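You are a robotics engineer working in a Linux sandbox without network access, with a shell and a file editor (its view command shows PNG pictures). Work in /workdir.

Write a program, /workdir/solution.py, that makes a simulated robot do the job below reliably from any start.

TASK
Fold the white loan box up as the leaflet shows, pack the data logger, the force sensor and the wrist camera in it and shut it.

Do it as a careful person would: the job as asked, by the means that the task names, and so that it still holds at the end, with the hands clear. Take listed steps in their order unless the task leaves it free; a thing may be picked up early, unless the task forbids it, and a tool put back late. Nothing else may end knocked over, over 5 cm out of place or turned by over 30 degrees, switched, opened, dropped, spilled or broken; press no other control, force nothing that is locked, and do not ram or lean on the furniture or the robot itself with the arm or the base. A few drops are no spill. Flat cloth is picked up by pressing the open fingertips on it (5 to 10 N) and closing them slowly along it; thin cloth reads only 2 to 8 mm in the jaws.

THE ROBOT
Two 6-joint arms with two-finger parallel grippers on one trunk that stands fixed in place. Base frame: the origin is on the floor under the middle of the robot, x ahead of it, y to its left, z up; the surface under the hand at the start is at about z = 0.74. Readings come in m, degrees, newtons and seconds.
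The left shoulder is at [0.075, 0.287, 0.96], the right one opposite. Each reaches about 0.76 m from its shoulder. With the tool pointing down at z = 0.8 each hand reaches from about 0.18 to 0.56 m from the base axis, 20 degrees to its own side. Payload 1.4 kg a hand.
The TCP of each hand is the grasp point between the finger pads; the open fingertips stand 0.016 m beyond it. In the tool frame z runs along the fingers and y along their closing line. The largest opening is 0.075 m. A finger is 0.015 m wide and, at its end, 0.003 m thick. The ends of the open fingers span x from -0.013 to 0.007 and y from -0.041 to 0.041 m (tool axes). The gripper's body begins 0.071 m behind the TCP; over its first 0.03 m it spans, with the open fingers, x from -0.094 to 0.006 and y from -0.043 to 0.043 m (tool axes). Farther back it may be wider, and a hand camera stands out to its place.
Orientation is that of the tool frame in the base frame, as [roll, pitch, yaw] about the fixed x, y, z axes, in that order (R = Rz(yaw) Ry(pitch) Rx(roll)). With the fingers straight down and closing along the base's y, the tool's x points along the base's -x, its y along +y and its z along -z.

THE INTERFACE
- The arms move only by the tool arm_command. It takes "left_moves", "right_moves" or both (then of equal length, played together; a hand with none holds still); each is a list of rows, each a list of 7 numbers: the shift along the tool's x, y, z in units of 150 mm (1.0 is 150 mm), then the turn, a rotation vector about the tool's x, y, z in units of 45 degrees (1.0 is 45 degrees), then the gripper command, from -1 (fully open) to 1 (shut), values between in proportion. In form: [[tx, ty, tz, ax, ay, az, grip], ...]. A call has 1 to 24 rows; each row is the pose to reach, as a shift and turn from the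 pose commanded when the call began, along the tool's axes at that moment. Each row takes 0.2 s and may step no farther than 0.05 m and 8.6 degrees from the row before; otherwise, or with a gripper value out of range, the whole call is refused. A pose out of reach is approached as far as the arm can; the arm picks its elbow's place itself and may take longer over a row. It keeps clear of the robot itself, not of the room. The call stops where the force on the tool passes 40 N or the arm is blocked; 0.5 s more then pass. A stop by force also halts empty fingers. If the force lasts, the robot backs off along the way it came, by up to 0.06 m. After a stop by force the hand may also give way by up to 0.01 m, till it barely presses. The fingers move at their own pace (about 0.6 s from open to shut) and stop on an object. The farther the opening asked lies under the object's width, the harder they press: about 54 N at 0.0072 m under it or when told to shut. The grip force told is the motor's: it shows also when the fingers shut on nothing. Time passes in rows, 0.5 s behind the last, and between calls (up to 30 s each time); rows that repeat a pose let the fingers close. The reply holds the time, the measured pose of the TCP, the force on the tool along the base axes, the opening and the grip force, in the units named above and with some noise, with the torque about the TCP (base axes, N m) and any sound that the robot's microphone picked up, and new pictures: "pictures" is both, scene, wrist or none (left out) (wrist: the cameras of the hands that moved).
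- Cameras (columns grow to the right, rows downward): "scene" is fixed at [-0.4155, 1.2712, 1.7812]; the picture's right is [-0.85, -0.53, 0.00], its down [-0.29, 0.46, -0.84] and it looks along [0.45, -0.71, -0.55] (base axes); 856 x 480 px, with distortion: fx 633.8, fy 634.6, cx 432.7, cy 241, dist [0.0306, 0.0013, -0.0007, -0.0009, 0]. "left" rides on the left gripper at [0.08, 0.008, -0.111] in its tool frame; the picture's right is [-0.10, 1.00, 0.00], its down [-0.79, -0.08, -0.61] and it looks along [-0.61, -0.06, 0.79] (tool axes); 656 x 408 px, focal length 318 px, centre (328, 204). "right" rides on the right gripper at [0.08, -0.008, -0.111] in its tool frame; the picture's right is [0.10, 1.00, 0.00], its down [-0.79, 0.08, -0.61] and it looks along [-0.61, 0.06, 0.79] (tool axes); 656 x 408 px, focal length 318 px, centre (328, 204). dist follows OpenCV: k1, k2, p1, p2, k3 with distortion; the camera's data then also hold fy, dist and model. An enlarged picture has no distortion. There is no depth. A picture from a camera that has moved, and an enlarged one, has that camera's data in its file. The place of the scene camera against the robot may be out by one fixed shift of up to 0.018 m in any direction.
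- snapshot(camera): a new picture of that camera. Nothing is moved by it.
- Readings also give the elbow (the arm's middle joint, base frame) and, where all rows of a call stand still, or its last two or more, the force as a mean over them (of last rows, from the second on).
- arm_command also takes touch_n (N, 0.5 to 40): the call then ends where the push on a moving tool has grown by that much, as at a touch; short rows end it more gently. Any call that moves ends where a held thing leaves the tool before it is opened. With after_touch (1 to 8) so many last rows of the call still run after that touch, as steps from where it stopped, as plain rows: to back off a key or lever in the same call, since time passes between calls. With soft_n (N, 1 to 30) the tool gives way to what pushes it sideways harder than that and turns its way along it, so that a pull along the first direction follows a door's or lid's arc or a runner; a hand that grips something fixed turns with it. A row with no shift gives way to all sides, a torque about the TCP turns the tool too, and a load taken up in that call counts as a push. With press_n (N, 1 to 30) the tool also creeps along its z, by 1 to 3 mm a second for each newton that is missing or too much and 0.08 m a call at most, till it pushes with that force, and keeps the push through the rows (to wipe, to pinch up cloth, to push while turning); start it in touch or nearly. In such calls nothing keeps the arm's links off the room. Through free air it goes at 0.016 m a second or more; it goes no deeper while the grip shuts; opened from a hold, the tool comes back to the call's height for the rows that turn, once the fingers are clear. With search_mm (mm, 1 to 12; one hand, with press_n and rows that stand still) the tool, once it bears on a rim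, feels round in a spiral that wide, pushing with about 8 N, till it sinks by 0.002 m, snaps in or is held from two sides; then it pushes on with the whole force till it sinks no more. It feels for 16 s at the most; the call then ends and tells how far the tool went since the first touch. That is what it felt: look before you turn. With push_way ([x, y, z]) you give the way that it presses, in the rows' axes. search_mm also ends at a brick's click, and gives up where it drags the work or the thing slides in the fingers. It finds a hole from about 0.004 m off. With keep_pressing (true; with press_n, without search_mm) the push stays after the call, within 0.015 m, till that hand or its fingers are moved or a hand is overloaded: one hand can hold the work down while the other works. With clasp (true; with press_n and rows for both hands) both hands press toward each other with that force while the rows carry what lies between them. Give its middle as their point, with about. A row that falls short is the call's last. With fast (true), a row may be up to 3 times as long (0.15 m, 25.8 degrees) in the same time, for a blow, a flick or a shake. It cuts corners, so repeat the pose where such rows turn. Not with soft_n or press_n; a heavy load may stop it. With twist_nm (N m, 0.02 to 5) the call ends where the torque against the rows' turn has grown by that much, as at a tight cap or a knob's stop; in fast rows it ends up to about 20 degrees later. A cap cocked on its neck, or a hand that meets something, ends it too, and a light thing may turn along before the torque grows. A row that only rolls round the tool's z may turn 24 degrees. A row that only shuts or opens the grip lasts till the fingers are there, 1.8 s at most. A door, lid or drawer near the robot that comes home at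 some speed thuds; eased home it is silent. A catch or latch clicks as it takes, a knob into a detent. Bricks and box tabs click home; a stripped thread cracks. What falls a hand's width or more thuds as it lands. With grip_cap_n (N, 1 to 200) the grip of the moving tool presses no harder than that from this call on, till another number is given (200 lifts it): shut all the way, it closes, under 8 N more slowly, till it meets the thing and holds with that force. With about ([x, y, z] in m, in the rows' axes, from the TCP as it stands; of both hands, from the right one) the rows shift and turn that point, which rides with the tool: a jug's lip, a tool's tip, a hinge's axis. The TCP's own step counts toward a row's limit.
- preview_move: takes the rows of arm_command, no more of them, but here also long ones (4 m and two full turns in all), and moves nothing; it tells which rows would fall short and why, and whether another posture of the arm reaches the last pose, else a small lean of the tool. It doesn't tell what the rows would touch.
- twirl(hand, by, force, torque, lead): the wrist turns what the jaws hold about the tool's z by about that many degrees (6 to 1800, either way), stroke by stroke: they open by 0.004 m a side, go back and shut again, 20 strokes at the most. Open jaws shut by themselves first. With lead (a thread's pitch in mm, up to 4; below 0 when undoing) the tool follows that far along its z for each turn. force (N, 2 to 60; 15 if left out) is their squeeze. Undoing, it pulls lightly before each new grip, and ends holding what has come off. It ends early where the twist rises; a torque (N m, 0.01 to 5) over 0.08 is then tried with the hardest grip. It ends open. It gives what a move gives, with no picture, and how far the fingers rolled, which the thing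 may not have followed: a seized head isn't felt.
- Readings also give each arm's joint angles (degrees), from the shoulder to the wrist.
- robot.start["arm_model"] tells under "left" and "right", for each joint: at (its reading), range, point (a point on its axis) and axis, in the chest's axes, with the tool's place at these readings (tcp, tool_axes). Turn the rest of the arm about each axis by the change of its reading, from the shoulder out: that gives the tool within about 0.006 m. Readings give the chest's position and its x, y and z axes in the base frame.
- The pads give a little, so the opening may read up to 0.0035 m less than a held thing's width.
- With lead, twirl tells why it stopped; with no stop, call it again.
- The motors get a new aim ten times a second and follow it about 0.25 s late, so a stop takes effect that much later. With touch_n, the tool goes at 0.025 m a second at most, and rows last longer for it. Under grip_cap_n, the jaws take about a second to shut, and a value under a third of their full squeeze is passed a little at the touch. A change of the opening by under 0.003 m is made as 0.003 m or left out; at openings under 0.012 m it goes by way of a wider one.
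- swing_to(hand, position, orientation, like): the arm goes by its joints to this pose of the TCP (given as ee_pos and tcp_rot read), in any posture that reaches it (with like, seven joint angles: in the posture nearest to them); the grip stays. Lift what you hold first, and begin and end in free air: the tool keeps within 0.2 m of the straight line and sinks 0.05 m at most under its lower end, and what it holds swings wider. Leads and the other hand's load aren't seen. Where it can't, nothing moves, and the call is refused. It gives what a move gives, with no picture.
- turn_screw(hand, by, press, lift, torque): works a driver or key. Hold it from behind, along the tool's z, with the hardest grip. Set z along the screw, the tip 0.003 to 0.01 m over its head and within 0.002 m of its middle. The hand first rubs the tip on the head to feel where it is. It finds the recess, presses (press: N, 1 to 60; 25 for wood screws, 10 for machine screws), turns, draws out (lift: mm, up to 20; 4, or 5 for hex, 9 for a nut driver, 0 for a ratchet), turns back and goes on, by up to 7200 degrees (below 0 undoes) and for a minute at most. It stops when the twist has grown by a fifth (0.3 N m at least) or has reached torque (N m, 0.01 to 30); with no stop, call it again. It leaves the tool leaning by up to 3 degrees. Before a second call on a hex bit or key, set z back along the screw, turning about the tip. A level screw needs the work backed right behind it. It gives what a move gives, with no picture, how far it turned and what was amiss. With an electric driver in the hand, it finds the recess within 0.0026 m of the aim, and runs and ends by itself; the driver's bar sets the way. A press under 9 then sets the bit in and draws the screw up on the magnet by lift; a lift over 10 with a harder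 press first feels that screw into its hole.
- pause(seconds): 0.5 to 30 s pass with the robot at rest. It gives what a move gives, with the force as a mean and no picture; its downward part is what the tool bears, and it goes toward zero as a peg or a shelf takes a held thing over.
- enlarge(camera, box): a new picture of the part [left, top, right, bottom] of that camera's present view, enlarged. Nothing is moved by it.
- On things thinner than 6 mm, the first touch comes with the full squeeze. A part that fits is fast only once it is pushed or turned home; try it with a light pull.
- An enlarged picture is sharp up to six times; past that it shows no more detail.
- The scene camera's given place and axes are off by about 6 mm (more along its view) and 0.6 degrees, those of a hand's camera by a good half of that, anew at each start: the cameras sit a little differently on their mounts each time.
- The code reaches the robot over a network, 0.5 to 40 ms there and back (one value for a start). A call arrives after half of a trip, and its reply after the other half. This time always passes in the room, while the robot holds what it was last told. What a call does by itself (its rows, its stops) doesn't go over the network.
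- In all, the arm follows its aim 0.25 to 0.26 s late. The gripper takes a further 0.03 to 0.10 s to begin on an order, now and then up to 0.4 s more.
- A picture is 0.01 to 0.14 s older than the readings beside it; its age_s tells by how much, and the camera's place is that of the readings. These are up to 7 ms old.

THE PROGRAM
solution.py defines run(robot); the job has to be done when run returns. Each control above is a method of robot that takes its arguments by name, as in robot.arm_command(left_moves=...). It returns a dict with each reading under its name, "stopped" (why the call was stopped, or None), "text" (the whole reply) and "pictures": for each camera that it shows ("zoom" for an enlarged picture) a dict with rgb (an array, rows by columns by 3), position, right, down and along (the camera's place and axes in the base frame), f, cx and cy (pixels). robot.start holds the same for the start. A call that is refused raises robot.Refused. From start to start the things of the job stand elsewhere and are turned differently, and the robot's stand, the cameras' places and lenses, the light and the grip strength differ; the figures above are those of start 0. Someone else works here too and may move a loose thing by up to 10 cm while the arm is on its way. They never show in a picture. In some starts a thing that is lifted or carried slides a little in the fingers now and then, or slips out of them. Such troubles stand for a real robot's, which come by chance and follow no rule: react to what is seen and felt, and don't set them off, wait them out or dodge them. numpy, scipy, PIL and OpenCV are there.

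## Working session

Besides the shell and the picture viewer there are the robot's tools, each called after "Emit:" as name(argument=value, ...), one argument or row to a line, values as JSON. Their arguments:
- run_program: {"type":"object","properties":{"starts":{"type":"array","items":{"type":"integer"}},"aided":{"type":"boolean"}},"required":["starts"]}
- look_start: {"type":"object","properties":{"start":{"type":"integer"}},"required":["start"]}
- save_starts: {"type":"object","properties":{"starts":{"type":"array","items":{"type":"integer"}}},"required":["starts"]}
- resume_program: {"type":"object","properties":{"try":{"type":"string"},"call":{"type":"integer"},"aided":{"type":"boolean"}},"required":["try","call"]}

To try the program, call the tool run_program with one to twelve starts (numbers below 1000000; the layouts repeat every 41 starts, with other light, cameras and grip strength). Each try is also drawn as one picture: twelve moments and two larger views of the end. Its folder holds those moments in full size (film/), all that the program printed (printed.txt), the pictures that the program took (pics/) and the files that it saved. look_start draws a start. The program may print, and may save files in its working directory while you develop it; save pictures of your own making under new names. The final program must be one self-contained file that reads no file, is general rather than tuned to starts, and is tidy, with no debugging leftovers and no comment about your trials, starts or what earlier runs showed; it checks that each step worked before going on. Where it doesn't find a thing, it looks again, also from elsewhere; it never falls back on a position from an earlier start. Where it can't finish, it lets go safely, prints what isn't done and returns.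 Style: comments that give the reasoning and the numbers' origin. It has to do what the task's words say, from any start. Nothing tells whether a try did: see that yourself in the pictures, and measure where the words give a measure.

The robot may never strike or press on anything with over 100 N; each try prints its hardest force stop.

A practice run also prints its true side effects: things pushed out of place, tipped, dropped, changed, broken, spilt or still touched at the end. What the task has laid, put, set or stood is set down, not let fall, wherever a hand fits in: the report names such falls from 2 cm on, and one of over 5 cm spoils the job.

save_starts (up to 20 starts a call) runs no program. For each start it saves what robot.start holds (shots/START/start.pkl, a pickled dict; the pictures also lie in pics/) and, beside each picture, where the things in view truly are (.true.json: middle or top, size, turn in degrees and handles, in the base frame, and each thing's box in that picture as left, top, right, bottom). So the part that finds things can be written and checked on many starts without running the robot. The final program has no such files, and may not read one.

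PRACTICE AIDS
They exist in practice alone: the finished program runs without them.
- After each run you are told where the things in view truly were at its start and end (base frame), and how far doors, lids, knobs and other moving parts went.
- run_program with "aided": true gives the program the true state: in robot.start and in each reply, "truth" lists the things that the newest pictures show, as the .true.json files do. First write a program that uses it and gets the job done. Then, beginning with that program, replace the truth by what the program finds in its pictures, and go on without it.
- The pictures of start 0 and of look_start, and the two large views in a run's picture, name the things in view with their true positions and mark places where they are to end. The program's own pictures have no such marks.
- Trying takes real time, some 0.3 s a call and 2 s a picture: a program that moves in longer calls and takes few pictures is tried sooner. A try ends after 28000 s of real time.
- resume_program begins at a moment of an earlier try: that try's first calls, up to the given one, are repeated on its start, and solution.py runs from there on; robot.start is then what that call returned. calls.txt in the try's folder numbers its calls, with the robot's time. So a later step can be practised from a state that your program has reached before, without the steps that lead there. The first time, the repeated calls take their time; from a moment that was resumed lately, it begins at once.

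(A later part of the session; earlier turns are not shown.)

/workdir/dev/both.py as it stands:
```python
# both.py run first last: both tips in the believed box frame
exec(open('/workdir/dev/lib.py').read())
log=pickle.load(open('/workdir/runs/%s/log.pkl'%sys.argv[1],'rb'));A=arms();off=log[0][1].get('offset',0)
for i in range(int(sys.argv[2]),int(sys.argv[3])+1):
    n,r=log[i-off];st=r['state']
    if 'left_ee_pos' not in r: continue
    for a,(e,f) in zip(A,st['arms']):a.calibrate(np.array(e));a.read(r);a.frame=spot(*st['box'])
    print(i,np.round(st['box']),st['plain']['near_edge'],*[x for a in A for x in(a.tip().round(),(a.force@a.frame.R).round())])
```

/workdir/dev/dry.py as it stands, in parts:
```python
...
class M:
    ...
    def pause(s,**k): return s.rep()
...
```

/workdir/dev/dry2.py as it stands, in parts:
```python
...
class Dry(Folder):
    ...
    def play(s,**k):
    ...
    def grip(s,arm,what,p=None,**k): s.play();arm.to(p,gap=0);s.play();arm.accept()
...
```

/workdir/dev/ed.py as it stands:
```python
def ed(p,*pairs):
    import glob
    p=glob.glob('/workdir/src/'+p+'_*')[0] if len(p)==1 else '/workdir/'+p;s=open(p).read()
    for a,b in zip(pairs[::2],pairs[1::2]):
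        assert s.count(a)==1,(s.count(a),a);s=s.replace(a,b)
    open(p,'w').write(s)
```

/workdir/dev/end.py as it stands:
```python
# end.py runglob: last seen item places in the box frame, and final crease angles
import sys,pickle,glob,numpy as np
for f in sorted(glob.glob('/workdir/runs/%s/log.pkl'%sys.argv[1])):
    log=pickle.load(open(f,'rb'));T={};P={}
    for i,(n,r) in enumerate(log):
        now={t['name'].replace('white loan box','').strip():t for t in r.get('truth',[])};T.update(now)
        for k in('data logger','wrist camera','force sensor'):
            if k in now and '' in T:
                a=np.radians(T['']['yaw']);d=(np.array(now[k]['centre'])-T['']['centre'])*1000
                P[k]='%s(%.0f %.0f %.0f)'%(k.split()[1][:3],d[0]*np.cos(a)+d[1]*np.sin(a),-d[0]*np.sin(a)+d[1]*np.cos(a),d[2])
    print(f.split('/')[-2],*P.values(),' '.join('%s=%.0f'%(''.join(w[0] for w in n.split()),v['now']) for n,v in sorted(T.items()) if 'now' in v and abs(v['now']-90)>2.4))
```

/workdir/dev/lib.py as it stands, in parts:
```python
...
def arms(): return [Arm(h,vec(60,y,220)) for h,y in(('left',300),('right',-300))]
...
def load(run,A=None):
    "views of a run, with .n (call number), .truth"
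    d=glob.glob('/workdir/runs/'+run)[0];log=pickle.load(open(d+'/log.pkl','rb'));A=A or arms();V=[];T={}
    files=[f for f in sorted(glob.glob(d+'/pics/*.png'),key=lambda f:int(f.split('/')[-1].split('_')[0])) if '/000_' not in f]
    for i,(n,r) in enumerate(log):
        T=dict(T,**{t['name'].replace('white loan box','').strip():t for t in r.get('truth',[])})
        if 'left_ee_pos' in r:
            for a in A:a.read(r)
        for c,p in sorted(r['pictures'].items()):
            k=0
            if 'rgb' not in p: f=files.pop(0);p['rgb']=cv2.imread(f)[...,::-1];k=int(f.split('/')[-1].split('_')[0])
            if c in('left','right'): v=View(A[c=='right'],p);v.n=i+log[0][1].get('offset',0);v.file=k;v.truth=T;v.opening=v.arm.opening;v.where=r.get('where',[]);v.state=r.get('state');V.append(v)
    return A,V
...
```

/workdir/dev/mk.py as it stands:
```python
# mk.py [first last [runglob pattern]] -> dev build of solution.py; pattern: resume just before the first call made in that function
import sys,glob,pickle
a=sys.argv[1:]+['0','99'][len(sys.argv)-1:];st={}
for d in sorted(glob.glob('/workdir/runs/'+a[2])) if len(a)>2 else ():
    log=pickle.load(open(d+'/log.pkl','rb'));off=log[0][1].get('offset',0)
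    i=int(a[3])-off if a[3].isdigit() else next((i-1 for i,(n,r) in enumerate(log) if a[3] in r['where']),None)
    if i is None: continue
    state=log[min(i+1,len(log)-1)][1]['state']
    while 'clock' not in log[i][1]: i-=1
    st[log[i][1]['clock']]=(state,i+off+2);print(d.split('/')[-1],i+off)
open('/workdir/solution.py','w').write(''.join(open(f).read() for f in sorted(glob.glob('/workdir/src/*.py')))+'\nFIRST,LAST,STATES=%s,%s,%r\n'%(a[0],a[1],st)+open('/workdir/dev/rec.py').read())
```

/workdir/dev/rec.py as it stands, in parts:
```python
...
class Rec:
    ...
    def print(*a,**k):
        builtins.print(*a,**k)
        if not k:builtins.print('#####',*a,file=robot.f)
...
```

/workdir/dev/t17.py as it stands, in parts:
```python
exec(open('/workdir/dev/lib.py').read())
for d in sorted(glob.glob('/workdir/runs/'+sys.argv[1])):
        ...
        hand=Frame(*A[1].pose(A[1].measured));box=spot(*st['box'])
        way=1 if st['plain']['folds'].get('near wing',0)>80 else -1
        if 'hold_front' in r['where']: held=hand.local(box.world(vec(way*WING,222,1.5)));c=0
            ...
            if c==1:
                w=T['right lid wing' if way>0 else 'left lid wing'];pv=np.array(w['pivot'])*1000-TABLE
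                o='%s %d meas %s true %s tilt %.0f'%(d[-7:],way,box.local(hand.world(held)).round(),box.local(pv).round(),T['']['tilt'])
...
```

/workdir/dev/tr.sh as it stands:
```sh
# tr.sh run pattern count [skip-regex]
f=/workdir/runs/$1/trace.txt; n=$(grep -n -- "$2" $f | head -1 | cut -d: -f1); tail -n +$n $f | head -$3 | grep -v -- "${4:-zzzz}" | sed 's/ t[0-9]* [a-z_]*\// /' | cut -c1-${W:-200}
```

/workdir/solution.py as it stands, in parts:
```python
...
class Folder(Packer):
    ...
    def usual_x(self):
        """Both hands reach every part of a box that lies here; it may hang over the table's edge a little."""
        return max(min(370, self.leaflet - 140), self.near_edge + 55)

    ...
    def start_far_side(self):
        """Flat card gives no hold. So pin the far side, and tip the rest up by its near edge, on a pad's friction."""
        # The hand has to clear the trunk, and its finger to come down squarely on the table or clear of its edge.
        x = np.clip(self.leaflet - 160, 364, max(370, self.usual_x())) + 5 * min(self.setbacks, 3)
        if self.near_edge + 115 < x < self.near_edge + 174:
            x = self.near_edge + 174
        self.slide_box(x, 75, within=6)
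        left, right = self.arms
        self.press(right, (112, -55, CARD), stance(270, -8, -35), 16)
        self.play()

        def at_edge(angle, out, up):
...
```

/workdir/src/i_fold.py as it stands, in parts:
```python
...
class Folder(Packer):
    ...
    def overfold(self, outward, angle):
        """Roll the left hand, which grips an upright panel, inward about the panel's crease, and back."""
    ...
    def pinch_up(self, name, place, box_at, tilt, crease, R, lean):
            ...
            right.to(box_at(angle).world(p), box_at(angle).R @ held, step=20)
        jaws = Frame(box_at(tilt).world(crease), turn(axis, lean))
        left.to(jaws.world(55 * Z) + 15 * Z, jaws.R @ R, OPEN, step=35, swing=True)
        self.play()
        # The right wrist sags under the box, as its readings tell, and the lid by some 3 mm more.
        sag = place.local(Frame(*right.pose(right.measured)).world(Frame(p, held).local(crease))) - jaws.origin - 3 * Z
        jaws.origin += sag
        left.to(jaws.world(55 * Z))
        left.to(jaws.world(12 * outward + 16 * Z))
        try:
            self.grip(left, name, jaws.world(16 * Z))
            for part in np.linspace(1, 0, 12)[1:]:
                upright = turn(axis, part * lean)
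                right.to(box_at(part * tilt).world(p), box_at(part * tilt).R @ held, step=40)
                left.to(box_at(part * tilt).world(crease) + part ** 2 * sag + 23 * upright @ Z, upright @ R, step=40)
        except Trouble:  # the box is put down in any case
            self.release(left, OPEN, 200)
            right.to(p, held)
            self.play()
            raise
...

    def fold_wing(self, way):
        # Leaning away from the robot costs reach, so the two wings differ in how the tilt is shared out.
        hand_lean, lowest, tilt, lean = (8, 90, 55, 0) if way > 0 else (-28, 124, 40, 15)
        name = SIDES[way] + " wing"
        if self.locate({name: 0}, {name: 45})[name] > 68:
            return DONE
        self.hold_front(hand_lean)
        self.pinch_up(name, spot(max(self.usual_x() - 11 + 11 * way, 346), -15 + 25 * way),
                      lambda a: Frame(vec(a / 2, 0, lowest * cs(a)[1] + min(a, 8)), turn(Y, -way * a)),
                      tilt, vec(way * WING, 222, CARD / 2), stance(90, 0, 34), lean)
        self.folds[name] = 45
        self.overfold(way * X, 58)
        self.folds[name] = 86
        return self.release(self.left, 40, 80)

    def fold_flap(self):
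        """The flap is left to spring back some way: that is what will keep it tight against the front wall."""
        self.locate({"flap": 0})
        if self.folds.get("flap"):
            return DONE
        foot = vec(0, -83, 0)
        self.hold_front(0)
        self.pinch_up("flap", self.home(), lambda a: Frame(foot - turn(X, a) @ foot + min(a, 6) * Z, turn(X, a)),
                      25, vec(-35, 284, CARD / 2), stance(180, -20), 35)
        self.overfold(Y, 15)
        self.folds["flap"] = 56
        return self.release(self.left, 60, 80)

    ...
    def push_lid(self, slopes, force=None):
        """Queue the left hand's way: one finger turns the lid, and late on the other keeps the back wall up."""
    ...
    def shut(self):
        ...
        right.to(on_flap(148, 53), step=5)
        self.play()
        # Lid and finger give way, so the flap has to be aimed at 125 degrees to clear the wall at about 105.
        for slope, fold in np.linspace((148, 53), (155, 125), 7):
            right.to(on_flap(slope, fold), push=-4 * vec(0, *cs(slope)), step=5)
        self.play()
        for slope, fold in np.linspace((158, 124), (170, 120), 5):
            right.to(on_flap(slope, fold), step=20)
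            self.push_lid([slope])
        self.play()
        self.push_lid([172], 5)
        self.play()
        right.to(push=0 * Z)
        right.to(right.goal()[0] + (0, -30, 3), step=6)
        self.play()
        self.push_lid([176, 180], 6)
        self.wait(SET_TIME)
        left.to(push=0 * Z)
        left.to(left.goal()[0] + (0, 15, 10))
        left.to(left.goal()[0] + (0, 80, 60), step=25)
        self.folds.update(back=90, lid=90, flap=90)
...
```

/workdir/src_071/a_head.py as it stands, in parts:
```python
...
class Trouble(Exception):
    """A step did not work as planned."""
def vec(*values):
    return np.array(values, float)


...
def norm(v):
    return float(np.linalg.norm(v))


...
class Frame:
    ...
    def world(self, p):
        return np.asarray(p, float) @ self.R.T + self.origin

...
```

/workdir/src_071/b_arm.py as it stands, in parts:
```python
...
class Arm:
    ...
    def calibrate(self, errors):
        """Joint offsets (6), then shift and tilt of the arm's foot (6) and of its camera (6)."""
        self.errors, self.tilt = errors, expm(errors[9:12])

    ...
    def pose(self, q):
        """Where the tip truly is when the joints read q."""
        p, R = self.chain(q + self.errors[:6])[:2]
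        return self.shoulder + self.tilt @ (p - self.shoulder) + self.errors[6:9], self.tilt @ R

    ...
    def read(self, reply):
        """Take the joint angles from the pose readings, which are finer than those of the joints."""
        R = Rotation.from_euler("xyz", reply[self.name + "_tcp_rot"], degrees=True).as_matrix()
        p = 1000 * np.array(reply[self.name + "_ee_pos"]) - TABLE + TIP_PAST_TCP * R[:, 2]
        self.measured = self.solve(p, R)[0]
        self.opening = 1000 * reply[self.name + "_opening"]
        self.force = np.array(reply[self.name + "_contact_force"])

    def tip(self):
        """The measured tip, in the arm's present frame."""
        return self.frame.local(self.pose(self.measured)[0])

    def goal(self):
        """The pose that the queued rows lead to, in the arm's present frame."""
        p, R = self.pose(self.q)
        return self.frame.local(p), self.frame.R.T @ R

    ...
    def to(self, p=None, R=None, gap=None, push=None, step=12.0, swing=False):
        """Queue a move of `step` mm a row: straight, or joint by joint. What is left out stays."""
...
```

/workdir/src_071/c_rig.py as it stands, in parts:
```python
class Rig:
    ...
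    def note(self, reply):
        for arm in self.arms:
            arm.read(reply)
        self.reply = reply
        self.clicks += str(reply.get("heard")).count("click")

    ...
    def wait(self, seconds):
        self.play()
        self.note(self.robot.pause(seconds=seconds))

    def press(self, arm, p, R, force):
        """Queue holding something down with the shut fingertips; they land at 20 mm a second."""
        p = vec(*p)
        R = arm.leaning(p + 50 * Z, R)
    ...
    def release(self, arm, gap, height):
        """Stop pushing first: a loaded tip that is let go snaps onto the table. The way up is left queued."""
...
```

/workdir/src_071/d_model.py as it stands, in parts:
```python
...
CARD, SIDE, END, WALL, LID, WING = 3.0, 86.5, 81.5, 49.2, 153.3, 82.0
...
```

```bash
cd /workdir
python3 dev/end.py '072_*' | cut -c1-110; grep -B1 "passed its limit" runs/072_start96/trace.txt | grep -v "####" | sed 's/ t[0-9]* [a-z_]*\// /' | cut -c1-150; grep -n "llw=" runs/072_start113/trace.txt | head -7 | sed 's/ t[0-9]* [a-z_]*\// /' | cut -c1-150;  W=170 dev/tr.sh 072_start113 "shut/" 16 'fit\|look_at'
```

```text
072_start104 log(-35 30 12) cam(-39 -28 12) sen(34 -4 12) bw=88 iw=93 l=94 lf=86 rlw=88 wt=86
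072_start113 log(-36 39 12) cam(-37 -21 12) sen(36 2 12) llw=74 l=21 lf=59 rlw=86 wt=87
072_start84 log(-35 29 12) cam(-39 -30 12) sen(38 -7 12) bw=87 iw=94 l=92 lf=87 wt=85
072_start88 log(-32 32 12) cam(-38 -30 12) sen(32 -8 12) bw=88 iw=94 l=93 lf=86 wt=85
072_start90 log(-37 27 12) cam(-43 -34 12) sen(30 -10 12) bw=88 l=95 lf=85 rlw=88 wt=87
072_start94 log(-36 29 12) cam(-41 -31 12) sen(30 -6 12) bw=88 l=94 lf=86 rlw=87
072_start96 log(-35 29 12) cam(-36 -30 12) sen(35 -5 12) bw=87 iw=94 l=93 lf=87 wt=85
072_start97 log(-35 27 12) cam(-43 -31 12) sen(32 -8 12) bw=88 iw=94 l=94 lf=86 rlw=87 wt=85
072_start99 log(-32 27 12) cam(-36 -32 12) sen(33 -7 12) bw=87 iw=94 l=93 lf=87 wt=85
179 bear l[-95 43 3] e[1 0 0] F[-4 1 6] o75.1 |[-8 2 2] -0/0
180 start_far_side l[-49 48 94] e[-43 6 -73] F[-1 0 -1] o75.1 |[-4 5 2] -1/0 rs=2 STOP stopped in row 11 (right hand): the force on the tool passed it
--
211 start_far_side l[-6 51 158] e[-1 9 -7] F[-8 1 1] o74.8 |[30 7 69] -2/49 bw=15 fw=3 ls=9 rs=48
212 start_far_side |[19 21 29] -9/18 bw=4 ls=1 rs=22 STOP stopped (right hand): the force on the tool passed its limit at 40 N (the readings are from 
386:448 grip l[-40 221 140] e[-4 0 -2] F[-3 -1 1] o2.0 |[14 -4 85] -2/40 l=-2 llw=36
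387:450 release l[-87 229 19] e[-5 7 -5] F[-1 0 1] o2.0 r[-8 -75 16] e[-5 3 1] F[0 -1 4] o8.6 |[-15 6 6] 0/2 bw=3 l=-5 llw=89
388:451 release r[-6 -78 15] e[-4 0 0] F[0 0 2] o39.8 |[-14 5 7] 0/4 l=-2 llw=86
390:453 overfold l[-62 229 15] e[10 0 3] F[-3 1 10] o2.3 |[2 3 6] -1/3 bw=0 llw=136
392:455 release l[-94 231 18] e[-7 2 -1] F[1 2 -1] o2.0 |[-19 9 6] 1/3 llw=89
393:456 release l[-88 230 18] e[-2 1 -1] F[2 0 -1] o40.2 |[-14 8 1] 1/0 llw=80
516:596 shut l[6 38 72] e[6 -17 22] F[-2 5 11] o66.3 r[-5 -58 50] e[-5 5 -2] F[0 1 2] o0.0 |[0 -32 1] -1/0 llw=78
587 press_front r[-5 -76 48] e[-5 0 -3] F[-1 0 26] o0.0 |[-10 3 1] -0/0 iw=92
588 shut l[1 329 79] e[1 -1 -1] F[1 0 0] o0.0 r[-5 -71 59] e F[0 -1 0] o0.0 |[-10 3 1] -0/0
589 shut r[-3 -68 48] e[-3 0 -2] F[0 -2 13] o0.0 |[-10 3 1] -0/0
590 lift_lid l[-5 174 141] e[-5 -4 3] F[1 1 -2] o0.0 r[-3 -67 48] e[-3 1 -2] F[-1 -2 13] o0.0 |[-10 3 1] -0/0
591 lift_lid l[-7 97 114] e[-7 -3 1] F[-1 2 1] o28.9 r[-4 -66 48] e[-4 2 -2] F[-1 -3 11] o0.0 |[-10 3 1] -0/0 bw=77 l=17
592 lift_lid l[-6 68 65] e[-6 0 -3] F[0 2 3] o74.9 r[-4 -66 48] e[-4 2 -2] F[0 -4 13] o0.0 |[-10 3 1] -0/0 bw=90 l=31
593 shut l[0 54 68] e[0 -5 9] F[-1 2 4] o69.0 |[-7 -10 1] -1/0 l=41 lbe=91 rbe=91 wt=88
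594 shut r[-1 -76 124] e[-1 -2 -1] F[0 0 2] o0.0 |[-7 -10 1] -1/0
595 shut r[-4 -50 88] e[-4 5 -1] F[0 0 1] o0.0 |[-7 -10 1] -1/0
596 shut l[6 38 72] e[6 -17 22] F[-2 5 11] o66.3 r[-5 -58 50] e[-5 5 -2] F[0 1 2] o0.0 |[0 -32 1] -1/0 llw=78
597 shut l[5 39 72] e[5 -16 24] F[-3 6 15] o66.3 |[0 -32 1] -1/0
598 shut r[-3 -93 51] e[-3 -1 -4] F[0 0 -1] o0.0 |[0 -32 1] -1/0
599 shut l[10 29 73] e[10 -25 29] F[-3 4 16] o63.6 |[4 -45 1] -0/0
600 shut |[4 -45 1] -0/0
601 shut l[3 150 113] e[3 0 -1] F[0 0 -1] o63.2 |[4 -45 1] -0/0 l=22
602 shut |[4 -45 1] -0/0
```

```bash
cd /workdir; cat > dev/t18.py <<'E'
exec(open('/workdir/dev/lib.py').read())
for d in sorted(glob.glob('/workdir/runs/'+sys.argv[1]+'/log.pkl')):
    log=pickle.load(open(d,'rb'));A=arms();T={};o=d.split('/')[-2][2:].replace('start','')
    for i,(n,r) in enumerate(log):
        T.update({t['name'].replace('white loan box','').strip():t for t in r.get('truth',[])})
        if n!='pause' or 'fold_wing' not in r['where'] or 'overfold' not in r['where']: continue
        st=r['state']
        for a,(e,f) in zip(A,st['arms']):a.calibrate(np.array(e));a.read(r)
        p,R=A[0].pose(A[0].measured);way=1 if st['plain']['folds'].get('near wing',0)>80 else -1
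        o+=' | w%.0f tilt%.0f hand%.0f x%.0f z%.0f Fz%.0f'%(T['right lid wing' if way>0 else 'left lid wing']['now'],T['']['tilt'],np.degrees(np.arctan2(R[2,1],abs(R[0,1]))),p[0],p[2],A[0].force[2])
        if way<0:o+=' q'+str(np.degrees(A[0].measured).round().astype(int).tolist()).replace(' ','')
    print(o)
E
python3 dev/t18.py '072_*'; python3 dev/t18.py '071_start[0135]'; grep -n "^RANGE" -B1 -A1 src/b_arm.py
```

```text
2_104 | w146 tilt0 hand-57 x281 z8 Fz3 q[8,65,85,84,50,-84] | w146 tilt0 hand56 x430 z9 Fz3
2_113 | w136 tilt2 hand-51 x285 z14 Fz8 q[8,60,89,82,52,-84] | w145 tilt0 hand56 x430 z8 Fz4
2_84 | w146 tilt0 hand-57 x282 z8 Fz4 q[9,65,85,84,53,-86] | w146 tilt0 hand56 x431 z10 Fz3
2_88 | w144 tilt0 hand-56 x281 z6 Fz4 q[8,64,87,81,51,-84] | w146 tilt0 hand56 x431 z8 Fz3
2_90 | w146 tilt0 hand-56 x285 z9 Fz3 q[7,66,83,85,49,-81] | w146 tilt1 hand57 x426 z12 Fz4
2_94 | w146 tilt0 hand-57 x282 z6 Fz4 q[8,65,86,82,50,-87] | w142 tilt0 hand52 x431 z10 Fz4
2_96 | w147 tilt0 hand-57 x282 z7 Fz3 q[8,65,86,85,51,-86] | w145 tilt0 hand56 x427 z9 Fz4
2_97 | w147 tilt0 hand-58 x283 z11 Fz3 q[8,65,84,86,52,-82] | w147 tilt0 hand57 x435 z9 Fz4
2_99 | w142 tilt1 hand-56 x283 z10 Fz6 q[7,64,84,84,51,-85] | w146 tilt0 hand56 x433 z10 Fz3
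1_0 | w147 tilt0 hand-57 x285 z12 Fz4 q[7,65,85,85,49,-85] | w146 tilt0 hand56 x430 z10 Fz3
1_1 | w147 tilt0 hand-57 x279 z10 Fz4 q[8,64,86,81,51,-86] | w146 tilt0 hand56 x430 z9 Fz4
1_5 | w147 tilt0 hand-57 x283 z9 Fz3 q[9,64,86,80,51,-87] | w146 tilt0 hand57 x432 z10 Fz5
8-TIP_PAST_TCP = 16.0
9:RANGE = np.radians([[-148, -88, 2, -88, 2, -118], [173, 118, 164, 88, 178, 118]])
10-OPEN = 75.0
```

```bash
cd /workdir && cat > dev/t19.py <<'E'
# highest force readings by function
import sys,pickle,glob,numpy as np,collections
M=collections.defaultdict(dict)
for d in sorted(glob.glob('/workdir/runs/'+sys.argv[1]+'/log.pkl')):
    s=d.split('/')[-2].split('start')[1]
    for n,r in pickle.load(open(d,'rb')):
        if 'clock' not in r: continue
        w=[x for x in r['where'] if x not in('work','<lambda>','grip','release','insist','press','bear','let_go','regain')]
        for a in('left','right'):
            k=(w or ['-'])[-1]+' '+a[0];M[k][s]=max(M[k].get(s,0),np.linalg.norm(r[a+'_contact_force']))
for k,v in M.items():
    if max(v.values())>21:print(k,'median %.0f'%np.median(list(v.values())),*['%s:%.0f'%kv for kv in sorted(v.items(),key=lambda kv:-kv[1])[:4]])
E
python3 dev/t19.py '07[12]_*'; python3 dev/both.py 072_start96 178 180 | cut -c1-150; python3 dev/both.py 072_start96 210 212 | cut -c1-150; for f in runs/07[12]_*/trace.txt; do grep -m1 -A9 "shut/lift_lid" $f | sed -n '4p;7p;10p' | grep -o " l\[[^]]*\] e\[[^]]*\]" | sed 's/.* e//' | tr '\n' ' '; echo -n "; "; done
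```

```text
- r median 3 113:23 5:22 73:13 31:6
start_far_side r median 23 113:25 88:25 10:24 9:24
raise_side r median 25 113:27 9:27 97:27 10:26
start_near_side r median 26 96:28 10:28 97:27 5:27
fold_ear r median 19 9:23 113:20 73:20 10:20
press_front r median 28 9:29 113:29 97:29 13:29
178 [401.  78.  -1.] 230 [-96.  44.   3.] [-0. -1.  9.] [108. -57.   3.] [-4. -2. 23.]
179 [401.  78.  -1.] 230 [-95.  43.   3.] [-4.  1.  6.] [108. -57.   3.] [-2. -3. 22.]
180 [401.  78.  -1.] 230 [-49.  48.  94.] [-1.  0. -1.] [115. -53.   8.] [-1. -2.  1.]
210 [401.  81.  -2.] 230 [-93.  43.   3.] [-3.  1.  5.] [109. -57.   3.] [-1. -1. 23.]
211 [401.  81.  -2.] 230 [ -6.  51. 158.] [-8.  1.  1.] [112. -56.   3.] [-3. -3. 21.]
212 [401.  81.  -2.] 230 [ -8.  51. 159.] [-1. -1.  1.] [119. -52.   9.] [-1.  0.  2.]
[-5 -2 -1] [-3 2 -3] [-3 3 -6] ; [-4 0 -1] [-3 1 -2] [-4 3 -6] ; [-4 -2 1] [-3 0 -2] [-4 1 -5] ; [-6 -2 -3] [-3 3 -3] [-4 3 -5] ; [-4 -1 -1] [-3 2 -3] [-3 2 -6] ; ; [-5 -1 0] [-4 0 -2] [-4 1 -6] ; [-5 -1 -1] [-3 1 -3] [-4 3 -6] ; [-4 -1 -1] [-2 2 -3] [-3 3 -8] ; [-5 -2 0] [-3 0 -2] [-4 0 -7] ; ; ; [-3 -2 0] [-2 2 -3] [-2 3 -6] ; [0 -5 9] [6 -17 22] [10 -25 29] ; [-3 -2 0] [-1 1 -1] [-2 1 -4] ; [-4 -2 0] [-2 0 -2] [-3 2 -6] ; [-4 -2 0] [-3 1 -1] [-4 1 -5] ; ; [-4 -2 1] [-3 1 -2] [-4 1 -6] ; [-4 -2 0] [-2 1 -2] [-3 1 -4] ; [-4 -2 -2] [-3 1 -3] [-3 2 -7] ; [-4 -1 0] [-2 2 -2] [-3 3 -6] ; 
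```

```bash
cd /workdir; python3 - <<'E'
exec(open('/workdir/dev/ed.py').read())
ed('i','''        left.to(jaws.world(12 * outward + 16 * Z))
''','''        left.to(jaws.world(12 * outward + 18 * Z))
''','''            self.grip(left, name, jaws.world(16 * Z))
''','''            self.grip(left, name, jaws.world(18 * Z))
''',
'''        self.folds[name] = 86
        return self.release(self.left, 40, 80)
''','''        self.folds[name] = 86
        # A grip taken in the air may sit so deep that a fingertip blocks the crease: once more, at a known height.
        self.release(self.left, 30, 27)
        self.grip(self.left, name)
        self.overfold(way * X, 58)
        return self.release(self.left, 40, 80)
''',
'''25, vec(-35, 284, CARD / 2)''','''25, vec(-35, 282, CARD / 2)''',
'''            self.push_lid([slope])
        self.play()
''','''            self.push_lid([slope])
        self.play()
        if left.tip()[2] > left.goal()[0][2] + 12:
            raise Trouble("the lid is caught on a wall")
''')
ed('c','''        self.note(self.robot.pause(seconds=seconds))
''','''        self.note(self.robot.pause(seconds=seconds))
        if self.reply["stopped"]:
            self.left.lost = self.right.lost = True
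            raise Trouble(self.reply["stopped"])
''')
E
python3 - <<'E'
import pickle,glob
for d in sorted(glob.glob('/workdir/runs/0[67]*/log.pkl')):
    try: L=pickle.load(open(d,'rb'))
    except Exception: continue
    for n,r in L:
        if n=='pause' and r.get('stopped'):print(d[-22:-8],r.get('where',[])[-2:],r['stopped'][:90])
E
timeout 400 python3 dev/dry2.py 130,500,0,0,0 2>&1 | grep -v "front" | tail -8 | cut -c1-120; python3 dev/mk.py; grep -m1 -B1 "reach" runs/072_start113/trace.txt | cut -c1-330
```

```text
ns/072_start96 ['fold_side', 'start_far_side'] stopped (right hand): the force on the tool passed its limit at 40 N (the readings are fro
130,500,0,0,0
time 644.8000000000005
175 t250 fold_side/start_far_side l[-107 44 4] e[-1 2 2] F[0 1 7] o74.9 |[-4 4 2] 1/0
176 t251 start_far_side/bear l[-107 45 4] e[0 0 0] F[1 0 6] o74.9 |[-4 4 2] 1/0 STOP None["left hand out of reach, approached as far as the arm can: row 3 (row 3: the arm would meet the robot's body; short by 0.009 m and 2.0 degrees)"]
```

```bash
cd /workdir; python3 - <<'E'
exec(open('/workdir/dev/ed.py').read())
ed('i','''np.clip(self.leaflet - 160, 364, max(370, self.usual_x())) + 5 * min(self.setbacks, 3)''','''max(370, self.usual_x()) + 4 * min(self.setbacks, 3)''')
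E
python3 dev/mk.py; python3 -c "import ast;ast.parse(open('solution.py').read())"
```

```text
(no output)
```

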